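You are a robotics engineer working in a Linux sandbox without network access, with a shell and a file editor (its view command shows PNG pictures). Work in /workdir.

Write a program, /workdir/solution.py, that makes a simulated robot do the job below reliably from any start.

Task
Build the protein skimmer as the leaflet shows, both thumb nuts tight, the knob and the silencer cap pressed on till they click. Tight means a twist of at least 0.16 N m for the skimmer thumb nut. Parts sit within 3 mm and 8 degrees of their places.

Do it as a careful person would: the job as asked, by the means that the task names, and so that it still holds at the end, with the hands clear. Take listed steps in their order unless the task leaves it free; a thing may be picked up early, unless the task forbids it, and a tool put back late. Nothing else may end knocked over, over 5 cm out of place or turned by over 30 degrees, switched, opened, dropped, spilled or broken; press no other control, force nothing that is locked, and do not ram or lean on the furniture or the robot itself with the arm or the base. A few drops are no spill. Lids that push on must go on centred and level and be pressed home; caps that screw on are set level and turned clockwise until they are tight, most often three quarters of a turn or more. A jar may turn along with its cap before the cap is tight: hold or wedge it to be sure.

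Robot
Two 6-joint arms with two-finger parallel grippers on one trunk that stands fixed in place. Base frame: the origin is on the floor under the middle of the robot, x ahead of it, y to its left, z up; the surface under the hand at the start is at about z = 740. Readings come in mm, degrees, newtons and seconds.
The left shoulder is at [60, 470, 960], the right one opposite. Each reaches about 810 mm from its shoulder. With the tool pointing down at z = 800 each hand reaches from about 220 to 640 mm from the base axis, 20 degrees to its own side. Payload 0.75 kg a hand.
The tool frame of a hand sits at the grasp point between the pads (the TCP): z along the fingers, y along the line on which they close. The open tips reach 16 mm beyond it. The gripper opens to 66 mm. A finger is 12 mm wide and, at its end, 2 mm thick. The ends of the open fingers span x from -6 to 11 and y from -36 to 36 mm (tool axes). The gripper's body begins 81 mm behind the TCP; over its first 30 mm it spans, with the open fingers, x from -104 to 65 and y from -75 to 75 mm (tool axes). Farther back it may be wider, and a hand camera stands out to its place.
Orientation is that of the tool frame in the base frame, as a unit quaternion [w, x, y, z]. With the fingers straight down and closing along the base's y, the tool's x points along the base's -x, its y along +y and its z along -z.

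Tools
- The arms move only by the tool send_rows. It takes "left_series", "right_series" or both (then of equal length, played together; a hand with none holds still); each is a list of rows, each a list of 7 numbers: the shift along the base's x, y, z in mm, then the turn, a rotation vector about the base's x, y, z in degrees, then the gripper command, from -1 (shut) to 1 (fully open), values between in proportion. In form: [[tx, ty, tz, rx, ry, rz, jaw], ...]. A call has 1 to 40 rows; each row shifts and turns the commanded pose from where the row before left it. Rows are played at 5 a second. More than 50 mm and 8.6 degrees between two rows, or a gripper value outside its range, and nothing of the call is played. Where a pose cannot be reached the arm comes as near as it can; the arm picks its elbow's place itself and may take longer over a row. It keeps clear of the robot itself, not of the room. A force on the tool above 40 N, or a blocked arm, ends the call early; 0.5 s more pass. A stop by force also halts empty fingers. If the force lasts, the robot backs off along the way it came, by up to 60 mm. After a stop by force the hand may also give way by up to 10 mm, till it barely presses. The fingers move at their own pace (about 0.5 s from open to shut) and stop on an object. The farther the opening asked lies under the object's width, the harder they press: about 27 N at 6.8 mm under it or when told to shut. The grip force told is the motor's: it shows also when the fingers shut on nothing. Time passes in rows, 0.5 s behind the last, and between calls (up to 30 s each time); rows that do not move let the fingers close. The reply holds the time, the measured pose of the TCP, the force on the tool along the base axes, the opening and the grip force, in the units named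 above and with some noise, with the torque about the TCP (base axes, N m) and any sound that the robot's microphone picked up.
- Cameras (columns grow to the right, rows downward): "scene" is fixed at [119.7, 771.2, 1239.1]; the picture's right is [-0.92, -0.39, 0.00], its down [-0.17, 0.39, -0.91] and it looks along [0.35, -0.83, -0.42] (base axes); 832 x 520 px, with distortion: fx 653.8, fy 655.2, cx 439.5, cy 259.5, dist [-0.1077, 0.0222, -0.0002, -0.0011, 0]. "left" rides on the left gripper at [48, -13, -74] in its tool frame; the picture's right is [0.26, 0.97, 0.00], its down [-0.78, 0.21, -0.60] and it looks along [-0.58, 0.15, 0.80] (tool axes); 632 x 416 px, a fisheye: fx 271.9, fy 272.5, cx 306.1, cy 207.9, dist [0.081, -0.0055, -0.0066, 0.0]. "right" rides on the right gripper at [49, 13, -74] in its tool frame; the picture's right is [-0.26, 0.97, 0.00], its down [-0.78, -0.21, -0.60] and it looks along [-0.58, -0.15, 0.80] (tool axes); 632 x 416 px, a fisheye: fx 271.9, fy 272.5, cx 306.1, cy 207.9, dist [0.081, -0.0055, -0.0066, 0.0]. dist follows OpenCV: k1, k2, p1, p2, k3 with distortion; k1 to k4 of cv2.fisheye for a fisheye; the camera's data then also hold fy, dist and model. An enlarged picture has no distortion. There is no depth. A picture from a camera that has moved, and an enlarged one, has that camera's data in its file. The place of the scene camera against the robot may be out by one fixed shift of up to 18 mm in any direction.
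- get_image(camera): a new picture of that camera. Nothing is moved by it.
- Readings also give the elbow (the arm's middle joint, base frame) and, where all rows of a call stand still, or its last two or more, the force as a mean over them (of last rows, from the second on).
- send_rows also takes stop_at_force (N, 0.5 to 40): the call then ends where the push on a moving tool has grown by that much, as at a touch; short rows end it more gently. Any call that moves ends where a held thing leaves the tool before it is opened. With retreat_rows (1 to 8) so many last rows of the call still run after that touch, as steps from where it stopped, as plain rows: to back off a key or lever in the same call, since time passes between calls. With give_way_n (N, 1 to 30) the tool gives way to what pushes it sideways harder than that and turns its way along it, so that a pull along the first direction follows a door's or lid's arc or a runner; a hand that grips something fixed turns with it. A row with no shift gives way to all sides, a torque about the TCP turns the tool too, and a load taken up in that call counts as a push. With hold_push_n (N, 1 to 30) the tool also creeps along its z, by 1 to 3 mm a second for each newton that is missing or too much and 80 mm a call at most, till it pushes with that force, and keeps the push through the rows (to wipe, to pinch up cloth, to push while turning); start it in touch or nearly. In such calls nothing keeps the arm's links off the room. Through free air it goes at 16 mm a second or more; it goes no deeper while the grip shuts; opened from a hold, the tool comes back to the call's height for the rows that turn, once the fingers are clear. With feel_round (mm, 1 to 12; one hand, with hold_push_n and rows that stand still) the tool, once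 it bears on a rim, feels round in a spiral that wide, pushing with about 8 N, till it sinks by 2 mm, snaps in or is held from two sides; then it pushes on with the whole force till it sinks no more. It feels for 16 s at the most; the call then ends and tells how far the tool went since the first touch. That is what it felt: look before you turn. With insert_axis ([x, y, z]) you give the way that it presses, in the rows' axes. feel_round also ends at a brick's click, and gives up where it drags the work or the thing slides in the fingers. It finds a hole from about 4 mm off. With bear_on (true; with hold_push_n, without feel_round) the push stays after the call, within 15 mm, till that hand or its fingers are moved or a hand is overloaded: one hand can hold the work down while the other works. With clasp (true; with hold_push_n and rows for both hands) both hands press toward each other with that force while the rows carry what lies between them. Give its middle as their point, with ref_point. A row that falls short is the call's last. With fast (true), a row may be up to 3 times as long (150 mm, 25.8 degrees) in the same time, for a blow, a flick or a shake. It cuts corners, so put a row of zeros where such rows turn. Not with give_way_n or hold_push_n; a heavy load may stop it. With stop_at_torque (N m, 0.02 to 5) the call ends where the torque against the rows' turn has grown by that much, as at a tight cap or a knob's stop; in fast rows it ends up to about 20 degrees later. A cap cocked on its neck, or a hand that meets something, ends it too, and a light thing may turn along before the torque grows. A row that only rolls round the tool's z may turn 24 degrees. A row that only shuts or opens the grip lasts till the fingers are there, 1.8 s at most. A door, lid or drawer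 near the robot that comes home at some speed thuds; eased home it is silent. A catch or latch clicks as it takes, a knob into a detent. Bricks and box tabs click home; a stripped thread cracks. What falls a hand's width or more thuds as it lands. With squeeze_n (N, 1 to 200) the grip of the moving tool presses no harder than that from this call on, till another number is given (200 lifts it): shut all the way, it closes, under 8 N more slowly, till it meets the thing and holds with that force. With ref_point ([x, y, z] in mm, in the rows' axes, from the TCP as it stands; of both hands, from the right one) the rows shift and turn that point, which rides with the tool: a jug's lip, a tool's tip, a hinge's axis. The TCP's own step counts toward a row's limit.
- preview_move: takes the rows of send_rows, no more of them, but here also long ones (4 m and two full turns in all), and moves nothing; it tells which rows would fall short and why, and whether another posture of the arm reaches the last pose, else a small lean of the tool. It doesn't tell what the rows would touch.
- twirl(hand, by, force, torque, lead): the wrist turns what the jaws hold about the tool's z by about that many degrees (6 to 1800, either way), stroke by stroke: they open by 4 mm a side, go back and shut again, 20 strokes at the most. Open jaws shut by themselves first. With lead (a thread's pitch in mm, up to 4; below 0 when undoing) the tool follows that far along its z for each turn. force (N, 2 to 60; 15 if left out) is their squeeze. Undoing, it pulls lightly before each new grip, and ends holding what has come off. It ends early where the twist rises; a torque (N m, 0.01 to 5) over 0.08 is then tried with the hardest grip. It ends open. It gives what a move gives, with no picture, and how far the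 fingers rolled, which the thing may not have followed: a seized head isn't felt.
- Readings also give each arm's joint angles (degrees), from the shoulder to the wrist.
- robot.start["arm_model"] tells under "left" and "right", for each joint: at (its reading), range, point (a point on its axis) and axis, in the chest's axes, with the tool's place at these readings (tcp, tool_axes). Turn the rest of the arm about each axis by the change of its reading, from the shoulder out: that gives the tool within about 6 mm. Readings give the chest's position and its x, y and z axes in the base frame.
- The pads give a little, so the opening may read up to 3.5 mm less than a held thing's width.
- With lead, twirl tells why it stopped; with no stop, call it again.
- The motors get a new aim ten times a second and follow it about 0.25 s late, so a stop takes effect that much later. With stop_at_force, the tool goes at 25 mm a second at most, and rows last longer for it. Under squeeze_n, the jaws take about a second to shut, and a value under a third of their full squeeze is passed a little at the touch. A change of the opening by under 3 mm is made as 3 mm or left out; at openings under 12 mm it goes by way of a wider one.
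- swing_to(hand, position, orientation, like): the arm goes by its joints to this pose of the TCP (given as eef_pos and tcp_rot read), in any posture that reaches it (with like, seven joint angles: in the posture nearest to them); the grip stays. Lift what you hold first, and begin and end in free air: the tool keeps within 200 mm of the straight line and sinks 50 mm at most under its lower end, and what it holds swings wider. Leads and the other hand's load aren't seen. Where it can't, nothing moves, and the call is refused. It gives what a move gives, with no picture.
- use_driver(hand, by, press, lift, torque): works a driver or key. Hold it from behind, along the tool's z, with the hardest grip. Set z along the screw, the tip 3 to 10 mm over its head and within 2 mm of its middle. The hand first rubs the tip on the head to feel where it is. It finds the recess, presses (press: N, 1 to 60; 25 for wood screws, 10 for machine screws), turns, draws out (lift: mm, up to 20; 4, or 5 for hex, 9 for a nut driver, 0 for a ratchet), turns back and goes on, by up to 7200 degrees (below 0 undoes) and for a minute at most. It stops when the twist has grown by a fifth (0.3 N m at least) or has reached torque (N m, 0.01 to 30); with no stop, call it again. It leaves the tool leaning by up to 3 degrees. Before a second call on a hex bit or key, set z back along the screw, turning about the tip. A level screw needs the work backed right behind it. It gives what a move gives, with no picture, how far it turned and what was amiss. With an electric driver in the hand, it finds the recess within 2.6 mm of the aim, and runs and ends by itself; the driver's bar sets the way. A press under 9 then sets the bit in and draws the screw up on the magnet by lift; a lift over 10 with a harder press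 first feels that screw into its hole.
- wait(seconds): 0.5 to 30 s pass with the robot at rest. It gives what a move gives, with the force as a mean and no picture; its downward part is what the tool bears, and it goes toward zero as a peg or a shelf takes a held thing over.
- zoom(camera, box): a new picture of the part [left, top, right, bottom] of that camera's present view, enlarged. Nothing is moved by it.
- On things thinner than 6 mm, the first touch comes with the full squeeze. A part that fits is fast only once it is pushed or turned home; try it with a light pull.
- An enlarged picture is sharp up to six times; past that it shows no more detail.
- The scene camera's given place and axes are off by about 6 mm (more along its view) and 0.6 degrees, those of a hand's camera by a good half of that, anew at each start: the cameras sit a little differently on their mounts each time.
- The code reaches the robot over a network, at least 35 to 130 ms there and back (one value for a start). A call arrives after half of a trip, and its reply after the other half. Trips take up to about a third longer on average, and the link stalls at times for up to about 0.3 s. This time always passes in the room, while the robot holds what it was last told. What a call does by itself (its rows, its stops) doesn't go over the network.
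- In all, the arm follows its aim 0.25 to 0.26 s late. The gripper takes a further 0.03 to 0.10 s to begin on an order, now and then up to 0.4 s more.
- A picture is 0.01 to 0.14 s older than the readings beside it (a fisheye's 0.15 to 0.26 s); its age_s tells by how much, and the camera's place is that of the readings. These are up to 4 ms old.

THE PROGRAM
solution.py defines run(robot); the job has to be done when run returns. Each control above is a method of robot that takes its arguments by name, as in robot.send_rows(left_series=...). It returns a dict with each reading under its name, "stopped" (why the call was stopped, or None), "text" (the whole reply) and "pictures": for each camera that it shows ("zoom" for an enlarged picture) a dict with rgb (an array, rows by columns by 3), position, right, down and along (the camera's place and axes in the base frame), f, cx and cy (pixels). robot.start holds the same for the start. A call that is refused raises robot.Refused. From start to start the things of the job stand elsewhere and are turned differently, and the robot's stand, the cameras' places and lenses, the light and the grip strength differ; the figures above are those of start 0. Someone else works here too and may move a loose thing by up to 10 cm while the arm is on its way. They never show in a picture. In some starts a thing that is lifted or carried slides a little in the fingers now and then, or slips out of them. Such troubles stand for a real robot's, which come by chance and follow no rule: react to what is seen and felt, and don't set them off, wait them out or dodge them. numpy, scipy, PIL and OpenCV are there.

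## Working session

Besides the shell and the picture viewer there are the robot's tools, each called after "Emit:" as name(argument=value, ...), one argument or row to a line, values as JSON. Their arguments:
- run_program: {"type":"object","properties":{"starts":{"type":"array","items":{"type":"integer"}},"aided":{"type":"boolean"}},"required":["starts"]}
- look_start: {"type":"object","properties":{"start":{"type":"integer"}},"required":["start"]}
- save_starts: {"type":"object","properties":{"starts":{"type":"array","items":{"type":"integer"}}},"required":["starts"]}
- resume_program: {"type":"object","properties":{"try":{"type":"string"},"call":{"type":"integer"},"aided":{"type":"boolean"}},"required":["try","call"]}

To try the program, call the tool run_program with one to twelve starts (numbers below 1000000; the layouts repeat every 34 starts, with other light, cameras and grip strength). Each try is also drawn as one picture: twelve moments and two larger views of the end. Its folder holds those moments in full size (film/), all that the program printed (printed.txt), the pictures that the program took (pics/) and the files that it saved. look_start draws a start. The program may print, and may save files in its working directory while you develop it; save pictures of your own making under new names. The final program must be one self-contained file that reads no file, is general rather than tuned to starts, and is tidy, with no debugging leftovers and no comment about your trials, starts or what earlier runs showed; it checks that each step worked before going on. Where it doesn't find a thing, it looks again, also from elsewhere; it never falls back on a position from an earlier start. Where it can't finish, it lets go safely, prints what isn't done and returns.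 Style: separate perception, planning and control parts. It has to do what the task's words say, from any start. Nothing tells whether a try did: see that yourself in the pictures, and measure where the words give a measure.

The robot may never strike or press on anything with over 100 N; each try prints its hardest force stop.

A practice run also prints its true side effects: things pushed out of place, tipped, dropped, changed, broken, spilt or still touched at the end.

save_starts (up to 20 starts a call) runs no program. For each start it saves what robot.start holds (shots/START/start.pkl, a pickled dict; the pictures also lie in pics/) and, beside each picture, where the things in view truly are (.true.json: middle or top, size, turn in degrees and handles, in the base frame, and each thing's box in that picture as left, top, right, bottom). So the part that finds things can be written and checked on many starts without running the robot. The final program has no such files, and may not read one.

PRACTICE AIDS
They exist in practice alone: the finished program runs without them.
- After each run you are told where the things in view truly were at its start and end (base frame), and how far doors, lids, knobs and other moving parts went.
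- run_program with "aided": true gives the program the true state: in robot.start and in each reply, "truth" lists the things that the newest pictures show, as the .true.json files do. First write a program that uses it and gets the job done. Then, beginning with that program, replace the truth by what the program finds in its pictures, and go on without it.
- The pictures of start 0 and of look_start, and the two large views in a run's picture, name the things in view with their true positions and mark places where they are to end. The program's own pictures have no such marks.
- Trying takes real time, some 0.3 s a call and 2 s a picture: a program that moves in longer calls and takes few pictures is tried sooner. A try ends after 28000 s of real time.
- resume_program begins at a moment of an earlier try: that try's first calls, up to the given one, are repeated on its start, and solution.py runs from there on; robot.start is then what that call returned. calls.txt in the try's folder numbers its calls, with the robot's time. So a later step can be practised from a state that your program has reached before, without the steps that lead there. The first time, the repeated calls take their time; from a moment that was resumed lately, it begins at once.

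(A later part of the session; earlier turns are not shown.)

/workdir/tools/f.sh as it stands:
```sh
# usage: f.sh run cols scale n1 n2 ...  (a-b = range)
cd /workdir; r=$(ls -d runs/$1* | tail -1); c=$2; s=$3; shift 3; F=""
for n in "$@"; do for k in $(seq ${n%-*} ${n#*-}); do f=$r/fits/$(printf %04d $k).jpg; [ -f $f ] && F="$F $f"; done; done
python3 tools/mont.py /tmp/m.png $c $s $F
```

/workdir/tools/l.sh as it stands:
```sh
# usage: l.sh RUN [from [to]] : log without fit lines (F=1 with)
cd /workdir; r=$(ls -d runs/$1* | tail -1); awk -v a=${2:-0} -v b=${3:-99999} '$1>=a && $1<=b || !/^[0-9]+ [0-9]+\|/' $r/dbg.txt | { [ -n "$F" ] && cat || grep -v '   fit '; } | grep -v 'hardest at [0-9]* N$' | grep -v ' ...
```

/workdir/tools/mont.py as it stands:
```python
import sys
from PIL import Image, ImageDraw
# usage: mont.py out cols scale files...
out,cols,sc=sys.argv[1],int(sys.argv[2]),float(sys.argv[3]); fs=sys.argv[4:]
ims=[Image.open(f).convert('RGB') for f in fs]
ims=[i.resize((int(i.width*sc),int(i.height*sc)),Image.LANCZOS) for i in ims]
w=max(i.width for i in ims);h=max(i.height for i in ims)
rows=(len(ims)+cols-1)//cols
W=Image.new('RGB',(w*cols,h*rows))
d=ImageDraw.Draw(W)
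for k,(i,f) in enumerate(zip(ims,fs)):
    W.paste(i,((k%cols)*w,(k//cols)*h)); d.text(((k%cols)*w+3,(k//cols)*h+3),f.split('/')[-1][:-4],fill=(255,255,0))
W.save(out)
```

Emit:
run_program(
  starts=[1,2,4,6,7,8,9,10],
  aided=true,
)

```text
start 1: the program ran to its end; ended at 1833 s after 1352 calls; force stops 0; side effects: none; picture: runs/028_start1/film.png
truly, at the start (base frame, mm): skimmer base middle [538.0, 33.0, 812.0], turned 89.0 degrees; large seal middle [343.0, 234.0, 759.0], turned -98.0 degrees; skimmer pump middle [427.0, 19.0, 768.0], turned -123.0 degrees; bubble plate middle [466.0, 225.0, 746.0], turned 18.0 degrees; body tube middle [493.0, 356.0, 795.0], turned 18.0 degrees; cone plate middle [646.0, 242.0, 765.0], turned 177.0 degrees; outlet pipe middle [479.0, -130.0, 823.0], turned -84.0 degrees; air pipe middle [484.0, -180.0, 820.0], turned -84.0 degrees; air silencer middle [627.0, -241.0, 758.0], turned 152.0 degrees; silencer foam middle [365.0, -65.0, 756.0], turned -29.0 degrees; neck tube middle [315.0, -149.0, 772.0], turned -115.0 degrees; small seal middle [332.0, 154.0, 759.0], turned -98.0 degrees; collection cup middle [372.0, -363.0, 770.0], turned -115.0 degrees; cup lid middle [376.0, -235.0, 753.0], turned -63.0 degrees; skimmer thumb nut middle [427.0, 105.0, 748.0], turned -161.0 degrees; skimmer thumb nut middle [321.0, -40.0, 748.0], turned 97.0 degrees
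truly, at the end (base frame, mm): skimmer base middle [310.0, -5.0, 812.0], turned 88.0 degrees; large seal middle [320.0, -4.0, 754.0], turned -47.0 degrees; skimmer pump middle [321.0, -4.0, 780.0], turned 129.0 degrees; bubble plate middle [321.0, -5.0, 798.0], turned -20.0 degrees; body tube middle [321.0, -4.0, 812.0], turned -66.0 degrees; cone plate middle [308.0, -6.0, 892.0], turned 88.0 degrees; outlet pipe middle [276.0, 42.0, 827.0], turned -58.0 degrees; air pipe middle [273.0, -51.0, 825.0], turned -56.0 degrees; air silencer middle [273.0, -52.0, 903.0], turned -165.0 degrees; silencer foam middle [273.0, -53.0, 917.0], turned -31.0 degrees; neck tube middle [321.0, -7.0, 935.0], turned -118.0 degrees; small seal middle [320.0, -7.0, 920.0], turned -20.0 degrees; collection cup middle [321.0, -7.0, 952.0], turned -132.0 degrees; cup lid middle [320.0, -7.0, 989.0], turned -5.0 degrees; skimmer thumb nut middle [322.0, 61.0, 884.0], turned -174.0 degrees; skimmer thumb nut middle [318.0, -71.0, 884.0], turned -22.0 degrees
the body tube does not go in; looking again

start 2: the program ran to its end; ended at 87 s after 49 calls; force stops 0; side effects: none; picture: runs/028_start2/film.png
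truly, at the start (base frame, mm): skimmer base middle [423.0, 88.0, 812.0], turned 179.0 degrees; large seal middle [319.0, 308.0, 759.0], turned -77.0 degrees; skimmer pump middle [622.0, 27.0, 768.0], turned 52.0 degrees; bubble plate middle [465.0, 322.0, 746.0], turned 40.0 degrees; body tube middle [624.0, 325.0, 795.0], turned 111.0 degrees; cone plate middle [587.0, 172.0, 765.0], turned -86.0 degrees; outlet pipe middle [581.0, -107.0, 823.0], turned -91.0 degrees; air pipe middle [581.0, -157.0, 820.0], turned -91.0 degrees; air silencer middle [618.0, -306.0, 758.0], turned -5.0 degrees; silencer foam middle [440.0, -79.0, 756.0], turned -165.0 degrees; neck tube middle [489.0, -98.0, 772.0], turned 68.0 degrees; small seal middle [337.0, 230.0, 759.0], turned -77.0 degrees; collection cup middle [495.0, -332.0, 770.0], turned 146.0 degrees; cup lid middle [308.0, -137.0, 753.0], turned 81.0 degrees; skimmer thumb nut middle [542.0, -36.0, 748.0], turned -125.0 degrees; skimmer thumb nut middle [429.0, -214.0, 748.0], turned 154.0 degrees
truly, at the end (base frame, mm): skimmer base middle [423.0, 88.0, 812.0], turned 179.0 degrees; large seal middle [319.0, 308.0, 759.0], turned -77.0 degrees; skimmer pump middle [622.0, 27.0, 768.0], turned 52.0 degrees; bubble plate middle [465.0, 322.0, 746.0], turned 40.0 degrees; body tube middle [624.0, 325.0, 795.0], turned 111.0 degrees; cone plate middle [587.0, 172.0, 765.0], turned -86.0 degrees; outlet pipe middle [581.0, -107.0, 823.0], turned -91.0 degrees; air pipe middle [581.0, -157.0, 820.0], turned -91.0 degrees; air silencer middle [618.0, -306.0, 758.0], turned -5.0 degrees; silencer foam middle [440.0, -79.0, 756.0], turned -165.0 degrees; neck tube middle [489.0, -98.0, 772.0], turned 68.0 degrees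; small seal middle [337.0, 230.0, 759.0], turned -77.0 degrees; collection cup middle [495.0, -332.0, 770.0], turned 146.0 degrees; cup lid middle [308.0, -137.0, 753.0], turned 81.0 degrees; skimmer thumb nut middle [542.0, -36.0, 748.0], turned -125.0 degrees; skimmer thumb nut middle [429.0, -214.0, 748.0], turned 154.0 degrees

start 4: the program ran to its end; ended at 333 s after 256 calls; force stops 0; side effects: none; picture: runs/028_start4/film.png
truly, at the start (base frame, mm): skimmer base middle [593.0, 61.0, 812.0], turned 92.0 degrees; large seal middle [323.0, 344.0, 759.0], turned -97.0 degrees; skimmer pump middle [504.0, 401.0, 768.0], turned 90.0 degrees; bubble plate middle [416.0, 470.0, 746.0], turned -135.0 degrees; body tube middle [418.0, 144.0, 795.0], turned 92.0 degrees; cone plate middle [554.0, 273.0, 765.0], turned 15.0 degrees; outlet pipe middle [574.0, -106.0, 823.0], turned -116.0 degrees; air pipe middle [552.0, -150.0, 820.0], turned -116.0 degrees; air silencer middle [333.0, -314.0, 758.0], turned -175.0 degrees; silencer foam middle [402.0, 50.0, 756.0], turned 96.0 degrees; neck tube middle [337.0, -44.0, 772.0], turned 142.0 degrees; small seal middle [312.0, 265.0, 759.0], turned -97.0 degrees; collection cup middle [432.0, -242.0, 770.0], turned -98.0 degrees; cup lid middle [315.0, -237.0, 753.0], turned -51.0 degrees; skimmer thumb nut middle [398.0, 363.0, 748.0], turned 2.0 degrees; skimmer thumb nut middle [305.0, 189.0, 748.0], turned -110.0 degrees
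truly, at the end (base frame, mm): skimmer base middle [593.0, 61.0, 812.0], turned 92.0 degrees; large seal middle [323.0, 344.0, 759.0], turned -97.0 degrees; skimmer pump middle [504.0, 401.0, 768.0], turned 90.0 degrees; bubble plate middle [416.0, 470.0, 746.0], turned -135.0 degrees; body tube middle [418.0, 144.0, 795.0], turned 92.0 degrees; cone plate middle [554.0, 273.0, 765.0], turned 15.0 degrees; outlet pipe middle [574.0, -106.0, 823.0], turned -116.0 degrees; air pipe middle [552.0, -150.0, 820.0], turned -116.0 degrees; air silencer middle [333.0, -314.0, 758.0], turned -175.0 degrees; silencer foam middle [379.0, 61.0, 751.0], turned 48.0 degrees; neck tube middle [337.0, -44.0, 772.0], turned 142.0 degrees; small seal middle [312.0, 265.0, 759.0], turned -97.0 degrees; collection cup middle [432.0, -242.0, 770.0], turned -98.0 degrees; cup lid middle [315.0, -237.0, 753.0], turned -51.0 degrees; skimmer thumb nut middle [398.0, 363.0, 748.0], turned 2.0 degrees; skimmer thumb nut middle [305.0, 189.0, 748.0], turned -110.0 degrees
stopped in row 1 (left hand): the held thing left the tool; the commanded pose is now the measured one; looking again
stopped in row 1 (left hand): the held thing left the tool; the commanded pose is now the measured one; looking again
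the foam is not where it was; looking again
the foam is not where it was; looking again
the foam is not where it was; looking again
the foam is not seen in the fingers; looking again
the foam is not seen in the fingers; looking again
the foam is not seen in the fingers; looking again
the foam is not seen in the fingers; looking again
the foam is not seen in the fingers; looking again
the foam is not seen in the fingers; looking again
the foam is not seen in the fingers; looking again

start 6: the program ran to its end; ended at 2008 s after 1448 calls; force stops 0; side effects: none; picture: runs/028_start6/film.png
truly, at the start (base frame, mm): skimmer base middle [372.0, -61.0, 812.0], turned -68.0 degrees; large seal middle [354.0, 300.0, 759.0], turned -96.0 degrees; skimmer pump middle [317.0, 420.0, 768.0], turned -59.0 degrees; bubble plate middle [524.0, 91.0, 746.0], turned -126.0 degrees; body tube middle [490.0, 464.0, 795.0], turned 129.0 degrees; cone plate middle [497.0, 287.0, 765.0], turned -1.0 degrees; outlet pipe middle [576.0, -150.0, 823.0], turned -94.0 degrees; air pipe middle [573.0, -200.0, 820.0], turned -94.0 degrees; air silencer middle [306.0, -300.0, 758.0], turned 125.0 degrees; silencer foam middle [319.0, -203.0, 756.0], turned 174.0 degrees; neck tube middle [498.0, -85.0, 772.0], turned -25.0 degrees; small seal middle [345.0, 220.0, 759.0], turned -96.0 degrees; collection cup middle [676.0, -315.0, 770.0], turned -58.0 degrees; cup lid middle [396.0, -238.0, 753.0], turned 63.0 degrees; skimmer thumb nut middle [587.0, 15.0, 748.0], turned 19.0 degrees; skimmer thumb nut middle [324.0, 88.0, 748.0], turned 56.0 degrees
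truly, at the end (base frame, mm): skimmer base middle [325.0, 4.0, 812.0], turned -91.0 degrees; large seal middle [315.0, 4.0, 754.0], turned -42.0 degrees; skimmer pump middle [315.0, 3.0, 780.0], turned -104.0 degrees; bubble plate middle [315.0, 4.0, 798.0], turned -158.0 degrees; body tube middle [315.0, 4.0, 812.0], turned 95.0 degrees; cone plate middle [328.0, 3.0, 892.0], turned -91.0 degrees; outlet pipe middle [360.0, -43.0, 827.0], turned -56.0 degrees; air pipe middle [362.0, 48.0, 825.0], turned -71.0 degrees; air silencer middle [361.0, 47.0, 903.0], turned 64.0 degrees; silencer foam middle [361.0, 47.0, 917.0], turned -126.0 degrees; neck tube middle [314.0, 2.0, 935.0], turned -11.0 degrees; small seal middle [314.0, 3.0, 920.0], turned 169.0 degrees; collection cup middle [315.0, 2.0, 952.0], turned -11.0 degrees; cup lid middle [315.0, 2.0, 989.0], turned 51.0 degrees; skimmer thumb nut middle [314.0, -62.0, 884.0], turned 116.0 degrees; skimmer thumb nut middle [316.0, 70.0, 884.0], turned 61.0 degrees
the second nut is not where it was; looking again
stopped in row 1 (right hand): the held thing left the tool; the commanded pose is now the measured one; looking again
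stopped in row 1 (right hand): the held thing left the tool; the commanded pose is now the measured one; looking again

start 7: the program ran to its end; ended at 642 s after 456 calls; force stops 0; side effects: none; picture: runs/028_start7/film.png
truly, at the start (base frame, mm): skimmer base middle [451.0, 8.0, 812.0], turned -97.0 degrees; large seal middle [325.0, 286.0, 759.0], turned -88.0 degrees; skimmer pump middle [410.0, 181.0, 768.0], turned 5.0 degrees; bubble plate middle [331.0, 86.0, 746.0], turned 104.0 degrees; body tube middle [443.0, 426.0, 795.0], turned 170.0 degrees; cone plate middle [549.0, 246.0, 765.0], turned 117.0 degrees; outlet pipe middle [594.0, -172.0, 823.0], turned -97.0 degrees; air pipe middle [588.0, -222.0, 820.0], turned -97.0 degrees; air silencer middle [656.0, -123.0, 758.0], turned -104.0 degrees; silencer foam middle [314.0, -184.0, 756.0], turned -159.0 degrees; neck tube middle [572.0, -53.0, 772.0], turned 89.0 degrees; small seal middle [327.0, 207.0, 759.0], turned -88.0 degrees; collection cup middle [526.0, -409.0, 770.0], turned 95.0 degrees; cup lid middle [585.0, 44.0, 753.0], turned -107.0 degrees; skimmer thumb nut middle [347.0, -23.0, 748.0], turned -11.0 degrees; skimmer thumb nut middle [453.0, -287.0, 748.0], turned -24.0 degrees
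truly, at the end (base frame, mm): skimmer base middle [414.0, 13.0, 812.0], turned -92.0 degrees; large seal middle [325.0, 286.0, 759.0], turned -88.0 degrees; skimmer pump middle [410.0, 181.0, 768.0], turned 5.0 degrees; bubble plate middle [532.0, 480.0, 746.0], turned -135.0 degrees; body tube middle [443.0, 426.0, 795.0], turned 170.0 degrees; cone plate middle [549.0, 246.0, 765.0], turned 117.0 degrees; outlet pipe middle [594.0, -172.0, 823.0], turned -97.0 degrees; air pipe middle [588.0, -222.0, 820.0], turned -97.0 degrees; air silencer middle [656.0, -123.0, 758.0], turned -104.0 degrees; silencer foam middle [314.0, -184.0, 756.0], turned -159.0 degrees; neck tube middle [572.0, -53.0, 772.0], turned 89.0 degrees; small seal middle [327.0, 207.0, 759.0], turned -88.0 degrees; collection cup middle [526.0, -409.0, 770.0], turned 95.0 degrees; cup lid middle [585.0, 44.0, 753.0], turned -107.0 degrees; skimmer thumb nut middle [453.0, -156.0, 748.0], turned 12.0 degrees; skimmer thumb nut middle [453.0, -287.0, 748.0], turned -24.0 degrees
stopped in row 5 (left hand): the held thing left the tool; the commanded pose is now the measured one; looking again
the skimmer is not found; looking again
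the skimmer is not found; looking again
the skimmer is not found; looking again
the skimmer is not found; looking again
the skimmer is not found; looking again
the skimmer is not found; looking again
the skimmer is not found; looking again
the skimmer is not found; looking again
the skimmer is not found; looking again
not found: base; looking again
the skimmer is not found; looking again

start 8: the program ran to its end; ended at 1794 s after 1283 calls; force stops 0; side effects: none; picture: runs/028_start8/film.png
truly, at the start (base frame, mm): skimmer base middle [505.0, 9.0, 812.0], turned 92.0 degrees; large seal middle [378.0, 337.0, 759.0], turned -84.0 degrees; skimmer pump middle [483.0, 206.0, 768.0], turned 29.0 degrees; bubble plate middle [571.0, 200.0, 746.0], turned -146.0 degrees; body tube middle [380.0, 68.0, 795.0], turned 175.0 degrees; cone plate middle [590.0, 341.0, 765.0], turned 98.0 degrees; outlet pipe middle [565.0, -172.0, 823.0], turned -89.0 degrees; air pipe middle [566.0, -222.0, 820.0], turned -89.0 degrees; air silencer middle [395.0, -118.0, 758.0], turned 36.0 degrees; silencer foam middle [385.0, -423.0, 756.0], turned -123.0 degrees; neck tube middle [592.0, -364.0, 772.0], turned 165.0 degrees; small seal middle [386.0, 258.0, 759.0], turned -84.0 degrees; collection cup middle [404.0, -208.0, 770.0], turned 159.0 degrees; cup lid middle [336.0, -44.0, 753.0], turned -5.0 degrees; skimmer thumb nut middle [624.0, 48.0, 748.0], turned -76.0 degrees; skimmer thumb nut middle [618.0, -51.0, 748.0], turned 118.0 degrees
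truly, at the end (base frame, mm): skimmer base middle [317.0, 2.0, 812.0], turned 90.0 degrees; large seal middle [327.0, 2.0, 754.0], turned -41.0 degrees; skimmer pump middle [327.0, 3.0, 780.0], turned 0.0 degrees; bubble plate middle [328.0, 3.0, 798.0], turned 129.0 degrees; body tube middle [328.0, 2.0, 812.0], turned -169.0 degrees; cone plate middle [314.0, 2.0, 892.0], turned 90.0 degrees; outlet pipe middle [281.0, 48.0, 827.0], turned -53.0 degrees; air pipe middle [281.0, -43.0, 825.0], turned -25.0 degrees; air silencer middle [281.0, -43.0, 903.0], turned 106.0 degrees; silencer foam middle [281.0, -43.0, 917.0], turned -82.0 degrees; neck tube middle [327.0, 1.0, 935.0], turned -155.0 degrees; small seal middle [327.0, 2.0, 920.0], turned -46.0 degrees; collection cup middle [328.0, 1.0, 952.0], turned 174.0 degrees; cup lid middle [327.0, 1.0, 989.0], turned -5.0 degrees; skimmer thumb nut middle [327.0, 68.0, 884.0], turned -167.0 degrees; skimmer thumb nut middle [327.0, -64.0, 884.0], turned -167.0 degrees
stopped in row 1 (right hand): the held thing left the tool; the commanded pose is now the measured one; looking again

start 9: the program ran to its end; ended at 482 s after 392 calls; force stops 0; side effects: none; picture: runs/028_start9/film.png
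truly, at the start (base frame, mm): skimmer base middle [477.0, -28.0, 812.0], turned -178.0 degrees; large seal middle [318.0, 155.0, 759.0], turned -91.0 degrees; skimmer pump middle [423.0, 82.0, 768.0], turned 164.0 degrees; bubble plate middle [292.0, 278.0, 746.0], turned -6.0 degrees; body tube middle [468.0, 395.0, 795.0], turned 25.0 degrees; cone plate middle [541.0, 205.0, 765.0], turned -78.0 degrees; outlet pipe middle [595.0, -201.0, 823.0], turned -87.0 degrees; air pipe middle [598.0, -251.0, 820.0], turned -87.0 degrees; air silencer middle [434.0, -267.0, 758.0], turned -112.0 degrees; silencer foam middle [500.0, -187.0, 756.0], turned -88.0 degrees; neck tube middle [451.0, -188.0, 772.0], turned -7.0 degrees; small seal middle [317.0, 75.0, 759.0], turned -91.0 degrees; collection cup middle [479.0, -380.0, 770.0], turned -67.0 degrees; cup lid middle [596.0, -431.0, 753.0], turned -158.0 degrees; skimmer thumb nut middle [427.0, 175.0, 748.0], turned -170.0 degrees; skimmer thumb nut middle [345.0, -135.0, 748.0], turned 19.0 degrees
truly, at the end (base frame, mm): skimmer base middle [325.0, -76.0, 812.0], turned -89.0 degrees; large seal middle [316.0, -77.0, 760.0], turned -92.0 degrees; skimmer pump middle [423.0, 82.0, 768.0], turned 164.0 degrees; bubble plate middle [292.0, 278.0, 746.0], turned -6.0 degrees; body tube middle [468.0, 395.0, 795.0], turned 25.0 degrees; cone plate middle [541.0, 205.0, 765.0], turned -78.0 degrees; outlet pipe middle [595.0, -201.0, 823.0], turned -87.0 degrees; air pipe middle [598.0, -251.0, 820.0], turned -87.0 degrees; air silencer middle [434.0, -267.0, 758.0], turned -112.0 degrees; silencer foam middle [500.0, -187.0, 756.0], turned -88.0 degrees; neck tube middle [451.0, -188.0, 772.0], turned -7.0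 degrees; small seal middle [317.0, 75.0, 759.0], turned -90.0 degrees; collection cup middle [479.0, -380.0, 770.0], turned -67.0 degrees; cup lid middle [596.0, -431.0, 753.0], turned -158.0 degrees; skimmer thumb nut middle [427.0, 175.0, 748.0], turned -170.0 degrees; skimmer thumb nut middle [503.0, -295.0, 748.0], turned -21.0 degrees
the left arm finds no free way back; looking again

start 10: the program ran to its end; ended at 1883 s after 1360 calls; force stops 0; side effects: none; picture: runs/028_start10/film.png
truly, at the start (base frame, mm): skimmer base middle [484.0, -45.0, 812.0], turned -86.0 degrees; large seal middle [312.0, 216.0, 759.0], turned -81.0 degrees; skimmer pump middle [369.0, -95.0, 768.0], turned -62.0 degrees; bubble plate middle [467.0, 128.0, 746.0], turned -158.0 degrees; body tube middle [532.0, 301.0, 795.0], turned 147.0 degrees; cone plate middle [577.0, 160.0, 765.0], turned -87.0 degrees; outlet pipe middle [580.0, -247.0, 823.0], turned -90.0 degrees; air pipe middle [580.0, -297.0, 820.0], turned -90.0 degrees; air silencer middle [542.0, -184.0, 758.0], turned 29.0 degrees; silencer foam middle [296.0, -255.0, 756.0], turned -43.0 degrees; neck tube middle [409.0, -337.0, 772.0], turned 120.0 degrees; small seal middle [325.0, 137.0, 759.0], turned -81.0 degrees; collection cup middle [734.0, -395.0, 770.0], turned 99.0 degrees; cup lid middle [376.0, -482.0, 753.0], turned 147.0 degrees; skimmer thumb nut middle [638.0, -45.0, 748.0], turned 82.0 degrees; skimmer thumb nut middle [355.0, -197.0, 748.0], turned 144.0 degrees
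truly, at the end (base frame, mm): skimmer base middle [324.0, -5.0, 812.0], turned -88.0 degrees; large seal middle [314.0, -6.0, 754.0], turned -41.0 degrees; skimmer pump middle [314.0, -5.0, 780.0], turned -95.0 degrees; bubble plate middle [314.0, -5.0, 798.0], turned 174.0 degrees; body tube middle [315.0, -5.0, 812.0], turned 105.0 degrees; cone plate middle [327.0, -6.0, 892.0], turned -89.0 degrees; outlet pipe middle [362.0, -50.0, 827.0], turned -59.0 degrees; air pipe middle [359.0, 41.0, 825.0], turned -53.0 degrees; air silencer middle [360.0, 39.0, 903.0], turned 75.0 degrees; silencer foam middle [361.0, 40.0, 917.0], turned -107.0 degrees; neck tube middle [314.0, -6.0, 935.0], turned -165.0 degrees; small seal middle [314.0, -6.0, 920.0], turned -8.0 degrees; collection cup middle [313.0, -6.0, 952.0], turned 159.0 degrees; cup lid middle [313.0, -6.0, 989.0], turned -62.0 degrees; skimmer thumb nut middle [312.0, 60.0, 884.0], turned 55.0 degrees; skimmer thumb nut middle [316.0, -71.0, 884.0], turned 96.0 degrees
the pump is not where it was; looking again
the small seal is not between the fingers; looking again
```

```bash
cd /workdir; pkill -f 'seq 400'; awk 'NR%8==1' /tmp/mon.txt; for k in 2 4 7 9; do echo == $k; grep -E 'TROUBLE|GAVE|ALL DONE|FITTED|PUSHED|twists|place|pick|push ' runs/028_start$k/dbg.txt | cut -c1-120 | head -34; done
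```

```text
21:41:13 340 3646 0.02
21:49:14 1440 2546 0.47 332 317 79 324 305 368 325 316
21:57:14 1068 2919 0.06 588 603 79 324 562 633 612 468
22:05:15 1116 2870 0.19 851 871 79 324 874 633 907 468
22:13:15 1142 2844 0.65 1161 1148 79 324 1160 633 1188 468
22:21:16 1182 2805 0.40 1444 1424 79 324 1457 633 1508 468
22:29:16 1184 2802 0.29 1740 1756 79 324 1782 633 1783 468
22:37:17 619 3367 0.05 1822 1870 79 324 1985 633 1783 468
== 2
43 79| GAVE UP the left camera does not make out the base
== 4
85 111| place [320.   0.] 90 from [596.58  60.18] 92
85 111| pick foam left lean 0 cost 0.0
97 141| TROUBLE stopped in row 1 (left hand): the held thing left the tool; the commanded pose is now the measured one
107 152| pick foam left lean 0 cost 0.0
114 160| TROUBLE stopped in row 1 (left hand): the held thing left the tool; the commanded pose is now the measured one
130 182| pick foam left lean 0 cost 0.0
133 187| TROUBLE the foam is not where it was
149 209| pick foam left lean 0 cost 0.0
152 214| TROUBLE the foam is not where it was
168 237| pick foam left lean 0 cost 0.0
171 242| TROUBLE the foam is not where it was
187 264| pick foam left lean 0 cost 0.0
202 282| TROUBLE the foam is not seen in the fingers
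210 290| TROUBLE the foam is not seen in the fingers
218 296| TROUBLE the foam is not seen in the fingers
226 303| TROUBLE the foam is not seen in the fingers
234 310| TROUBLE the foam is not seen in the fingers
242 317| TROUBLE the foam is not seen in the fingers
250 324| TROUBLE the foam is not seen in the fingers
250 324| GAVE UP the foam could not be put in its place
== 7
85 110| place [335.   0.] -90 from [449.97   7.29] -97
85 110| pick bubble plate left lean 0 cost 0.0
103 152| pick second nut right lean 0 cost 0.0
124 176| pick base left lean 28 cost 1.5
138 200| TROUBLE stopped in row 5 (left hand): the held thing left the tool; the commanded pose is now the measured one
157 230| TROUBLE the skimmer is not found
176 258| TROUBLE the skimmer is not found
195 287| TROUBLE the skimmer is not found
214 315| TROUBLE the skimmer is not found
233 343| TROUBLE the skimmer is not found
252 372| TROUBLE the skimmer is not found
271 401| TROUBLE the skimmer is not found
290 429| TROUBLE the skimmer is not found
309 457| TROUBLE the skimmer is not found
431 603| TROUBLE not found: base
450 633| TROUBLE the skimmer is not found
450 633| GAVE UP the base could not be put in its place
== 9
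85 114| place [335. -80.] -90 from [487.09 -33.85] -178
85 114| pick first nut right lean 0 cost 0.0
103 152| pick base right lean 28 cost 1.6
122 185| pick large seal left lean 10 cost 2.7
152 223| FITTED large seal [0.56 1.27 8.93] tilt 1.0 False
152 223| push large seal right lean 0
152 223| TROUBLE the left arm finds no free way back
164 244| push large seal right lean 0
188 272| PUSHED large seal [0.16 1.03 4.13] tilt 11.6 True to -0.6
188 272| push large seal right lean 0
208 291| PUSHED large seal [0.15 1.07 4.22] tilt 11.6 True to -0.6
208 291| push large seal right lean 0
234 316| PUSHED large seal [0.17 1.13 4.48] tilt 11.8 True to -0.6
234 316| push large seal right lean 0
254 336| PUSHED large seal [0.24 1.12 4.42] tilt 11.6 True to -0.5
254 336| push large seal right lean 0
275 357| PUSHED large seal [0.35 1.08 4.6 ] tilt 9.3 True to -0.4
275 357| push large seal right lean 0
297 378| PUSHED large seal [0.28 1.23 4.53] tilt 12.1 True to -0.7
297 378| push large seal right lean 0
320 402| PUSHED large seal [0.4  1.32 4.5 ] tilt 12.0 True to -0.3
320 402| push large seal right lean 0
344 425| PUSHED large seal [0.5  1.19 4.5 ] tilt 8.6 True to -0.7
344 425| push large seal right lean 0
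365 446| PUSHED large seal [0.34 1.37 4.54] tilt 11.8 True to -0.7
365 446| push large seal right lean 0
386 468| PUSHED large seal [0.21 1.41 4.57] tilt 11.8 True to -0.5
386 468| GAVE UP the large seal could not be put in its place
```

```bash
cd /workdir; F=1 sh tools/l.sh 028_start2; ls runs/028_start2/fits; sh tools/f.sh 028_start2 3 0.7 1-45
```

```text
5 6| fit left fingers q0.80 n302 [ 0. -2.6 2.3 -0.2 -0.1 -0.3]
8 9| fit right fingers q0.95 n328 [-1.8 1.8 -3.1 0.4 0.1 -0.2]
11 13| fit left base q0.08 n203 [126.5 39.1 -13.7 1.3 0. 22.5]
11 13| fit left base q0.02 n70 [ 65.3 91.9 -52.4 5.3 -1.3 2. ]
11 13| fit left base q0.12 n246 [ -2.4 -42.8 7.3 -4.2 -2.3 -15.8]
11 13| fit left base q0.21 n113 [ 15.8 -78.4 5.4 -6.5 -1.4 1. ]
14 20| fit left base q0.00 n0 [0. 0. 0. 0. 0. 0.]
14 20| fit left base q0.00 n0 [0. 0. 0. 0. 0. 0.]
14 20| fit left base q0.06 n220 [-53.1 -24.6 12.4 1.3 -0.4 -40.3]
14 20| fit left base q0.07 n218 [-40.7 -10.5 12.4 1.2 -0.3 -32.8]
17 29| fit left base q0.13 n168 [ -9.7 -20.7 -3.9 -0.3 0.5 6.8]
17 29| fit left base q0.16 n72 [ 24.1 -33.3 39.7 -1.1 -7.5 15.8]
17 29| fit left base q0.11 n209 [-13.6 7.1 9.2 1.7 -3.4 11.8]
17 29| fit left base q0.21 n71 [ 25.2 -50.9 48.5 -5.9 -2.5 -5.2]
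20 35| fit left base q0.00 n0 [0. 0. 0. 0. 0. 0.]
20 35| fit left base q0.00 n0 [0. 0. 0. 0. 0. 0.]
20 35| fit left base q0.03 n64 [126. 39. -39.1 3.8 -4.1 9.5]
20 35| fit left base q0.00 n0 [-53.3 -0.9 -2.5 0.3 1.4 -7.5]
23 40| fit left base q0.12 n189 [-27.7 4.1 -35.3 3.1 -0.4 11.4]
23 40| fit left base q0.12 n183 [ 28.9 10.9 -58.4 1.5 5.7 -8.3]
23 40| fit left base q0.11 n442 [-14.5 12.6 18.1 -1.5 -3. -12.2]
23 40| fit left base q0.14 n400 [ 15.4 1.1 -13. 3.1 1.5 4.6]
27 49| fit right base q0.33 n385 [ 1.2 5.5 -4.2 -2.9 -5.6 -2.3]
27 49| fit right base q0.68 n431 [ 0.3 1. 0.3 0.2 -2.8 -0.9]
27 49| fit right base q0.32 n314 [-23.3 -24.5 32.4 7. 6.5 17.2]
27 49| fit right base q0.23 n293 [-25.6 14.8 27.3 1.7 9.7 18.5]
30 55| fit left base q0.35 n450 [ 8.1 -34.7 10.2 -4.8 0.6 3.9]
33 60| fit left base q0.33 n450 [ 0.3 -31. 9.6 -5.6 2.1 5.1]
36 68| fit left base q0.37 n450 [ 8.9 -37.4 10.8 -6.1 0.7 4.1]
40 75| fit left base q0.36 n450 [ 2.1 -33.8 2.9 -5.1 0.8 3.3]
43 79| fit left base q0.37 n450 [ 14.7 -30.8 14. -4.4 0.6 4.9]
43 79| GAVE UP the left camera does not make out the base
0005.jpg
0008.jpg
0011.jpg
0014.jpg
0017.jpg
0020.jpg
0023.jpg
0027.jpg
0030.jpg
0033.jpg
0036.jpg
0040.jpg
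0043.jpg
```

View /tmp/m.png

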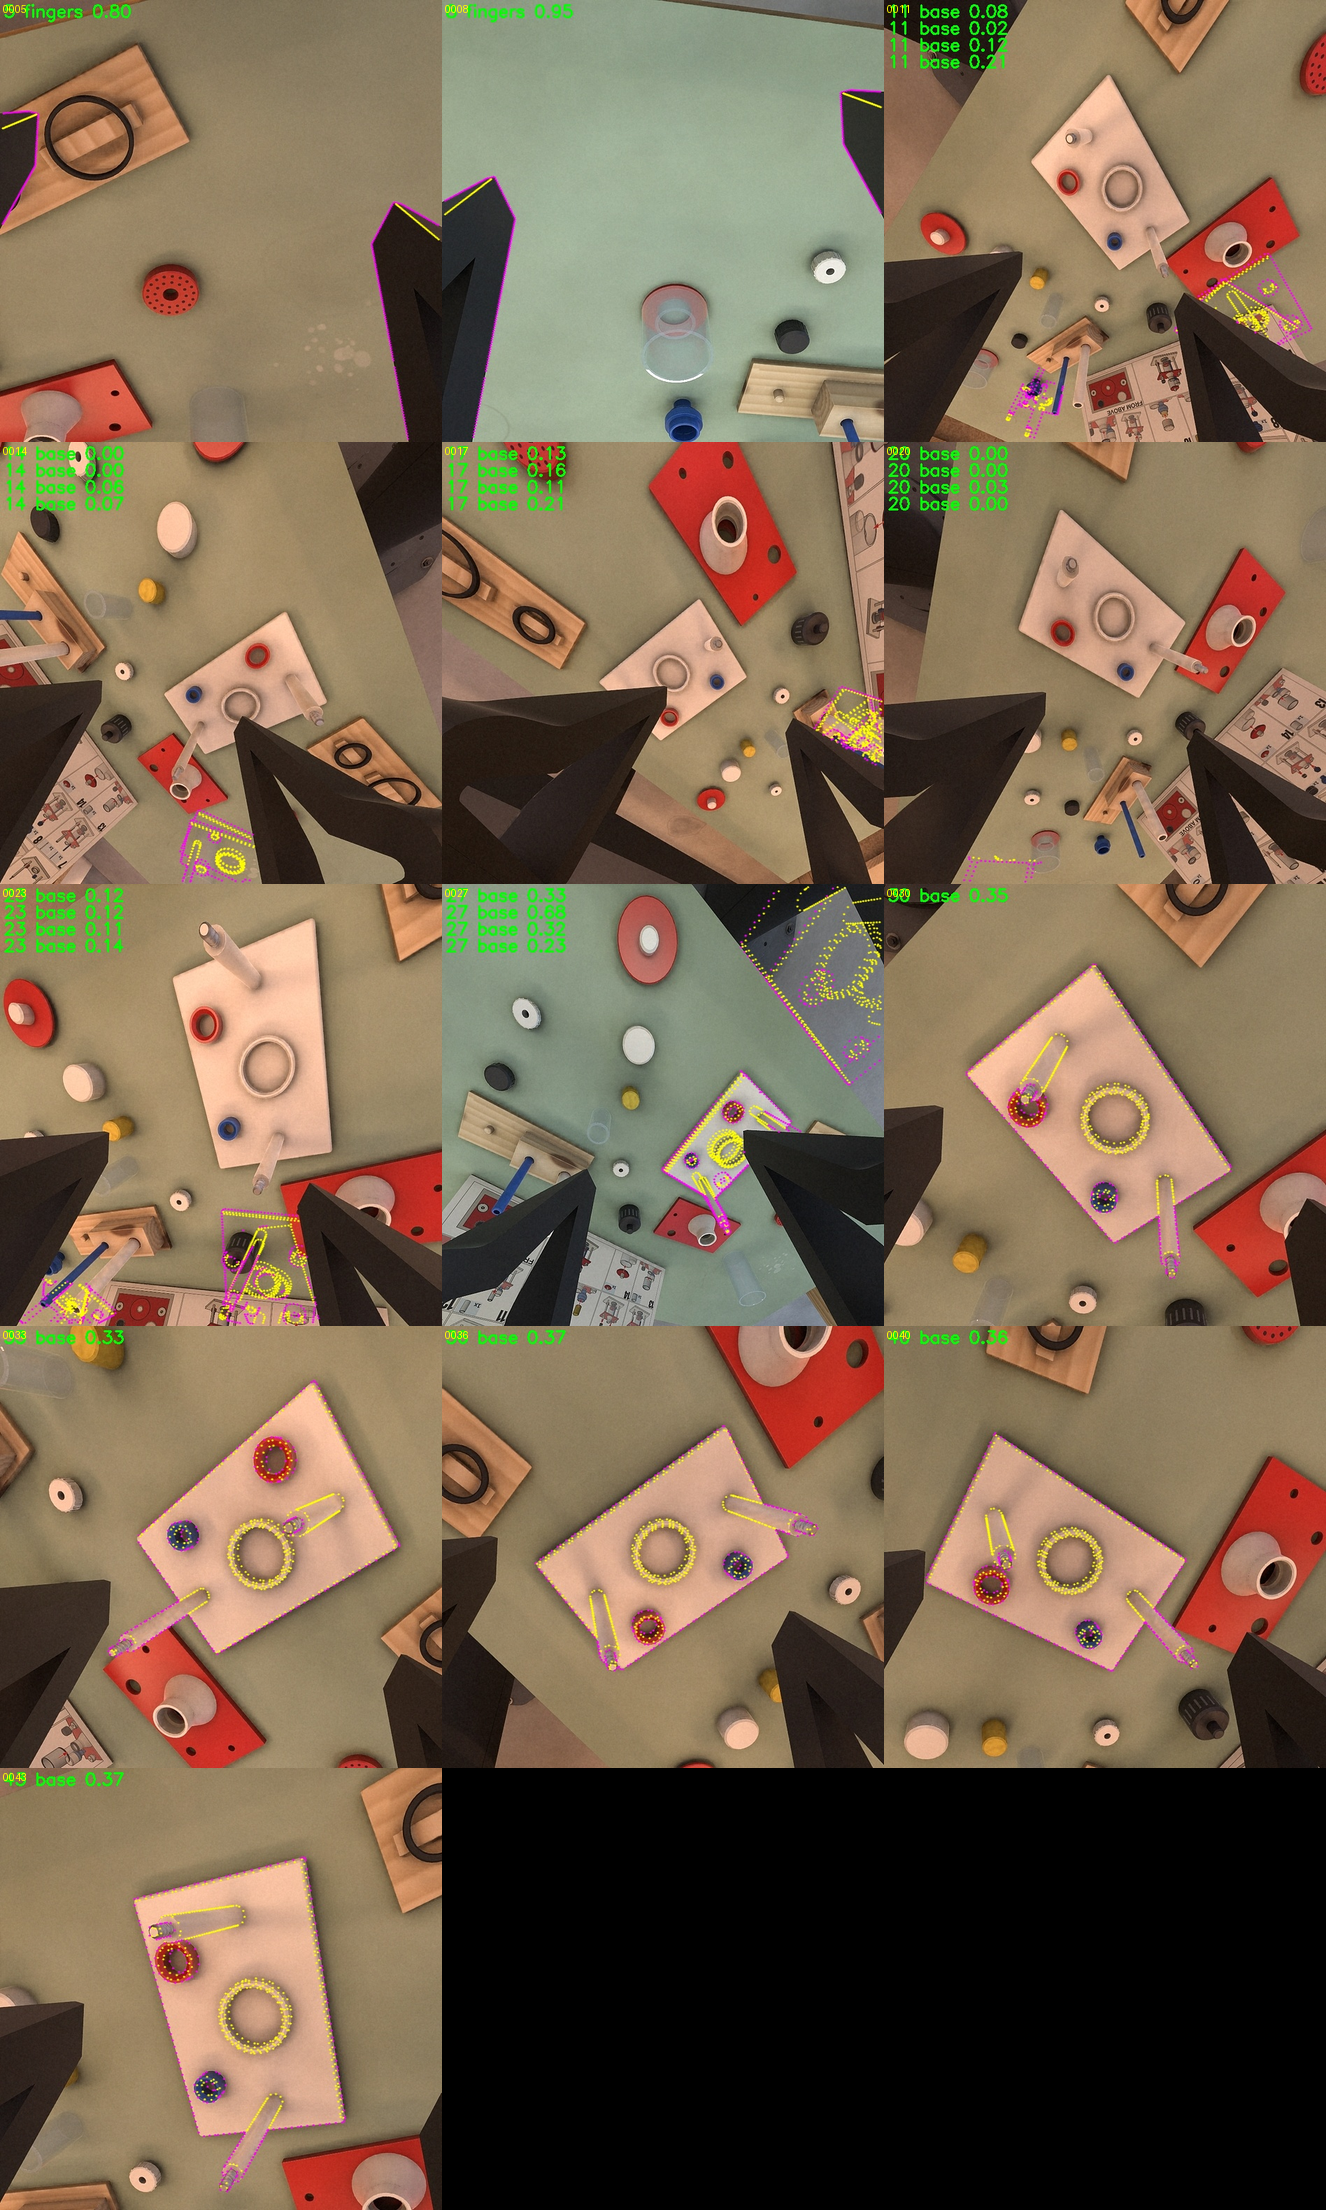

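```bash
cd /workdir; cat src/d_edges.py
```

```text
# ======================================================================
# Perception: pictures, colours and the fit of an outline to a picture
# ======================================================================

def ramp(value, zero, one):
    return np.clip((value - zero) / (one - zero), 0, 1)


class Picture:
    """An undistorted picture with its colours balanced on the table top, at any coarseness."""

    TABLE_COLOUR = np.array([0.88, 1.0, 0.82], np.float32)
    CONTRAST = np.array([[0.33, 0.34, 0.33], [-1.4, 2.8, -1.4], [1.2, 0.0, -1.2]], np.float32)

    def __init__(self, data, usual_table=None):
        self.rgb = data["rgb"]
        self.f, self.centre = data["f"], np.array([data["cx"], data["cy"]])
        self.size = np.array(self.rgb.shape[1::-1])
        self.table = self.table_colour(usual_table)
        self.balanced = (self.rgb * (self.TABLE_COLOUR / self.table)).astype(np.float32)
        self.levels = {}

    def table_colour(self, usual):
        small = cv2.resize(self.rgb, None, fx=0.125, fy=0.125, interpolation=cv2.INTER_AREA).reshape(-1, 3) + 1.0
        r, g, b = np.log(small).T
        green = (np.abs(g - (r + b) / 2 - 0.18) < 0.09) & (np.abs(r - b - 0.05) < 0.3) & (small[:, 1] > 50)
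        self.table_share = green.mean()
        if self.table_share > 0.12 or (usual is None and green.any()):
            return np.percentile(small[green], 60, axis=0)
        return self.TABLE_COLOUR * 150 if usual is None else usual

    def level(self, scale):
        """The picture shrunk by a factor, and how much each pixel looks like each material."""
        if scale not in self.levels:
            image = self.balanced
            if scale > 1:
                image = cv2.resize(image, None, fx=1 / scale, fy=1 / scale, interpolation=cv2.INTER_AREA)
            image = cv2.GaussianBlur(image, (0, 0), 0.7)
            self.levels[scale] = image
        return self.levels[scale]

    def project(self, points):
        return points[..., :2] / np.maximum(points[..., 2:], 1e-3) * self.f + self.centre

    def rays(self, pixels):
        return unit(np.c_[(pixels - self.centre) / self.f, np.ones(len(pixels))])

    def contains(self, pixels, margin=0):
        return np.all((pixels > margin) & (pixels < self.size - 1 - margin), axis=-1)


def likeness(colours):
    """How much balanced colours look like each material, from 0 to 1, along a new last axis."""
    r, g, b = np.moveaxis(np.log(colours + 0.03), -1, 0)
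    green, warm, light = g - (r + b) / 2, r - b, colours.max(-1)
    grey = ramp(np.abs(warm), 0.42, 0.28) * ramp(r - g, 0.25, 0.15)
    like = np.zeros(colours.shape[:-1] + (FINGER + 1,), np.float32)
    like[..., TABLE] = ramp(green, 0.06, 0.11) * grey * ramp(light, 0.15, 0.3)
    like[..., WHITE] = ramp(green, 0.12, 0.07) * grey * ramp(light, 0.35, 0.5)
    like[..., RED] = ramp(r - g, 0.25, 0.45) * ramp(green, -0.04, -0.12)
    like[..., BLUE] = ramp(warm, -0.3, -0.55)
    like[..., YELLOW] = ramp(g - b, 0.55, 0.8) * ramp(green, 0.1, 0.2)
    like[..., BLACK] = like[..., FINGER] = ramp(light, 0.6, 0.38) * ramp(np.abs(warm), 0.7, 0.45)
    like[..., WOOD] = ramp(warm, 0.25, 0.38) * ramp(np.abs(green - 0.04), 0.14, 0.08) * ramp(light, 0.25, 0.4)
    return like


KNOWN_COLOUR = np.isin(np.arange(FINGER + 1), (TABLE, WHITE, RED, BLUE, YELLOW, BLACK, WOOD, FINGER))


class Outline:
    """The edge points that a shape shows in a picture, with the materials expected on their two sides."""

    def __init__(self, picture, solids, T, others, scale=1.0, most=450):
        eye = inv(T)[:3, 3]
        rows = []
        for k, solid in enumerate(solids):
            if solid.outlined:
                reach = max(norm(eye - np.clip(eye, solid.low, solid.high)), 40.0)
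                for points, tangents, f0, f1 in solid.outline(eye, max(5, 2.5 * scale) * reach / picture.f):
                    rows.append(np.c_[points, tangents, np.tile([k, f0, f1, solid.material], (len(points), 1))])
        rows = np.vstack(rows)
        seen = apply(T, rows[:, :3])
        rows = rows[(seen[:, 2] > 5) & picture.contains(picture.project(seen), 3 * scale)]
        rows = rows[spread(len(rows), 4 * most)]
        seen = apply(T, rows[:, :3])
        pixels = picture.project(seen)
        along = unit(picture.project(seen + 0.01 * rows[:, 3:6] @ T[:3, :3].T) - pixels)
        normals = np.c_[-along[:, 1], along[:, 0]]
        offsets = np.array([-0.3, 0.3, -2.0 * scale, 2.0 * scale])
        rays = picture.rays((pixels + offsets[:, None, None] * normals).reshape(-1, 2))
        depth, material, owner, face = (a.reshape(4, -1) for a in cast_rays([(solids, T), *others], rays))
        own = (owner[:2] == rows[:, 6]) & ((face[:2] == rows[:, 7]) | (face[:2] == rows[:, 8]))
        glass = rows[:, 9] == GLASS
        visible = np.where(glass, (depth[:2] > np.linalg.norm(seen, axis=1) - 1.5).all(0),
                           own.any(0) & ((owner[0] != owner[1]) | (face[0] != face[1])))
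        clean = (material[0] == material[2]) & (material[1] == material[3])
        contour = (material[2] != material[3]) & KNOWN_COLOUR[material[2:]].any(0) & ~glass
        contour &= ~np.isin(material[2:], (BLACK, FINGER)).all(0)
        keep = np.flatnonzero(visible & clean)
        keep = keep[spread(len(keep), most)]
        self.points, self.normals = rows[keep, :3], normals[keep]
        self.sides, self.contour, self.glass = material[2:, keep], contour[keep], glass[keep]
        self.solid, self.faces = rows[keep, 6].astype(int), rows[keep, 7:9].astype(int)
        self.weights = np.where(self.contour, 1.0, np.where(self.glass, 0.7, 0.35))

    def __len__(self):
        return len(self.points)

    def jacobian(self, picture, T):
        """Pixels that each point moves along its normal for a twist of the shape, in the camera's axes."""
        seen = apply(T, self.points)
        n = self.normals * picture.f / seen[:, 2:]
        pull = np.c_[n, -(n * seen[:, :2]).sum(1) / seen[:, 2]]
        return np.c_[pull, np.cross(seen - T[:3, 3], pull)]

    def strength(self, step):
        """From 0 to 1, how clear an edge a step in colour is; one row for each point."""
        soft = np.where(self.glass, 0.035, 0.07)[:, None]
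        return step ** 2 / (step ** 2 + soft ** 2)

    def agreement(self, first_before, first_after, second_before, second_after):
        """From 0 to 1, how well the change of material across an edge is the expected one."""
        change = np.maximum(first_before - first_after, second_after - second_before)
        both = (first_before - first_after + second_after - second_before) / 2
        agree = np.where(KNOWN_COLOUR[self.sides].all(0)[:, None], (change + both) / 2, change)
        return np.where(self.contour[:, None], np.clip(0.15 + 1.1 * agree, 0, 1), 1)


def spread(count, most):
    """At most so many indices, evenly spread."""
    return np.arange(count) if count <= most else (np.arange(most) * (count / most)).astype(int)


def colour_step(before, after):
    return np.linalg.norm((after - before) @ Picture.CONTRAST.T, axis=-1)


class Fit:
    """A shape's pose in a camera's axes as one picture shows it."""

    def __init__(self, picture, solids, guess, spread_of_guess, others):
        self.picture, self.solids, self.others = picture, solids, others
        self.guess, self.T = guess, guess
        self.covariance = spread_of_guess + np.diag([0.02] * 3 + [1e-6] * 3)
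        self.prior = np.linalg.inv(self.covariance)
        self.quality, self.count = 0.0, 0
        self.information, self.pull = np.zeros((6, 6)), np.zeros(6)

    def outline(self, T, scale, most=450):
        """The outline at a pose; what is not fixed to the camera shifts along with the shape."""
        moved = T @ inv(self.guess)
        others = [(solids, P if fixed else moved @ P) for solids, P, fixed in self.others]
        return Outline(self.picture, self.solids, T, others, scale, most)

    def candidates(self, budget=6000, most=4):
        """The best poses on a grid over what is uncertain, and the coarseness at which they were sought."""
        outline = self.outline(self.guess, 1.0, 160)
        if len(outline) < 8:
            return [], 1.0
        root = np.linalg.cholesky(self.covariance)
        _, moves, ways = np.linalg.svd(outline.jacobian(self.picture, self.guess) @ root, full_matrices=False)
        moves = np.maximum(moves / math.sqrt(len(outline)), 1e-6)
        for scale in SCALES:
            counts = np.floor(3.2 * moves / (1.3 * scale) + 0.3)
            if np.prod(2 * counts + 1) <= 2 * budget:
                break
        axes = [np.arange(-n, n + 1) * 1.3 * scale / m for n, m in zip(counts, moves)]
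        grid = np.stack(np.meshgrid(*axes), -1).reshape(-1, 6)
        grid = grid[np.linalg.norm(grid, axis=1) < 3.6]
        twists = grid @ ways @ root.T
        scores = self.score(outline, twists, scale) - 0.004 * (grid ** 2).sum(1)
        best = []
        floor = 0.75 * scores.max()
        while len(best) < most and scores.max() > floor:
            k = scores.argmax()
            best.append(nudged(self.guess, twists[k]))
            scores[np.linalg.norm((grid - grid[k]) * moves, axis=1) < 2.8 * scale] = -np.inf
        return best, scale

    def score(self, outline, twists, scale):
        seen = apply(self.guess, outline.points)
        levers = np.cross(np.eye(3)[None], (seen - self.guess[:3, 3])[:, None])
        motion = np.concatenate([np.tile(np.eye(3), (len(seen), 1, 1)), levers], axis=1).astype(np.float32)
        pixels = self.picture.project(seen[:, None].astype(np.float32) + twists.astype(np.float32) @ motion)
        return edge_score(self.picture, outline, pixels, outline.normals[:, None], scale)

    def edges(self, outline, T, scale, reach):
        """Along each normal: where the picture has edges, and how well each suits the point."""
        centre = (self.picture.project(apply(T, outline.points)) + 0.5) / scale - 0.5
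        steps = np.arange(-reach - 3, reach + 4)
        line = centre[:, None] + steps[None, :, None] * outline.normals[:, None]
        sideways = outline.normals[:, None, ::-1] * [1, -1]
        image = self.picture.level(scale)
        colours = sum(cv2.remap(image, (line + k * sideways).astype(np.float32), None, cv2.INTER_LINEAR,
                                borderMode=cv2.BORDER_REPLICATE) for k in (-1.5, 0, 1.5)) / 3
        step = colour_step(colours[:, :-2], colours[:, 2:])
        left, middle, right = step[:, 1:-3], step[:, 2:-2], step[:, 3:-1]
        like, row = likeness(colours), np.arange(len(outline))
        first, second = like[row, :, outline.sides[0]], like[row, :, outline.sides[1]]
        suits = outline.strength(middle / (colours[:, 3:-3].mean(-1) + 0.15))
        suits = suits * outline.agreement(first[:, :-6], first[:, 6:], second[:, :-6], second[:, 6:])
        suits = suits * ((middle >= left) & (middle > right)) * (middle / (middle.max(1, keepdims=True) + 1e-9)) ** 0.25
        where = steps[3:-3] + np.clip(0.5 * (right - left) / np.maximum(2 * middle - left - right, 1e-9), -0.5, 0.5)
        return where * scale, suits

    def refine(self, T, scale, outline):
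        """Pulls the outline onto the edges near it; gives the pose and the share of the outline that found one."""
        where, suits = self.edges(outline, T, scale, 5)
        J = outline.jacobian(self.picture, T)
        per_mm = np.linalg.norm(J[:, :3], axis=1)
        variance = (0.35 * scale) ** 2 + (0.08 * per_mm) ** 2
        tolerance = np.maximum(0.9 * scale, 0.22 * per_mm)
        offset, twist, row = twist_between(self.guess, T), np.zeros(6), np.arange(len(outline))
        for width in (3.0, 2.2, 1.6, 1.2, 1.0, 1.0):
            miss = (where - (J @ twist)[:, None]) / (width * tolerance[:, None])
            belief = suits * np.exp(-0.5 * miss ** 2)
            pick = belief.argmax(1)
            found = belief[row, pick] * outline.weights
            weights = found / variance * min(1.0, 30 / max(found.sum(), 1e-6))
            information, pull = J.T @ (weights[:, None] * J), J.T @ (weights * where[row, pick])
            twist = np.linalg.solve(information + self.prior, pull - self.prior @ offset)
        self.information, self.pull = information, pull + information @ offset
        self.matches = (outline, T, where[row, pick], found)
        return nudged(T, twist), found.sum() / outline.weights.sum()

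    def run(self):
        starts, scale = self.candidates()
        scales = [s for s in SCALES if s <= scale][::-2]
        scales = [scale] * 2 + scales[1:] + [1.0] * (1 + (scales[-1] > 1))
        for k, scale in enumerate(scales):
            ranked = []
            for T in starts:
                outline = self.outline(T, scale, 450 if scale == 1 else 250)
                if len(outline) >= 8:
                    ranked.append(self.refine(self.refine(T, scale, outline)[0], scale, outline) + (len(outline),))
                elif scale > 1:
                    ranked.append((T, 0.0, 0))
            ranked.sort(key=lambda entry: -entry[1])
            if not ranked:
                self.quality, self.count = 0.0, 0
                return self
            self.T, self.quality, self.count = ranked[0]
            starts = [T for T, quality, _ in ranked[:max(1, min(3 - k, len(scales) - k - 1))] if quality >= 0.8 * self.quality]
        return self


SCALES = (1.0, 1.4, 2.0, 2.8, 4.0, 5.6, 8.0, 11.0, 16.0, 22.0)


def edge_score(picture, outline, pixels, normals, scale):
    """How well an outline suits the picture at each of many placings; pixels is points by placings by 2."""
    image = picture.level(scale)
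    height, width = image.shape[:2]
    colours = image.reshape(-1, 3)
    index = []
    for side in (-1.3, 1.3):
        at = (pixels + 0.5) / scale + side * normals
        index.append(np.clip(at[..., 1], 0, height - 1).astype(int) * width + np.clip(at[..., 0], 0, width - 1).astype(int))
    used, place = np.zeros(len(colours), bool), np.zeros(len(colours), int)
    used[index[0]] = used[index[1]] = True
    place[used] = np.arange(used.sum())
    colours, before, after = colours[used], place[index[0]], place[index[1]]
    like, light = likeness(colours), colours.mean(1)
    first, second = outline.sides[0][:, None], outline.sides[1][:, None]
    suits = outline.strength(colour_step(colours[before], colours[after]) / ((light[before] + light[after]) / 2 + 0.15))
    suits *= outline.agreement(like[before, first], like[after, first], like[before, second], like[after, second])
    return outline.weights @ suits / outline.weights.sum()
```

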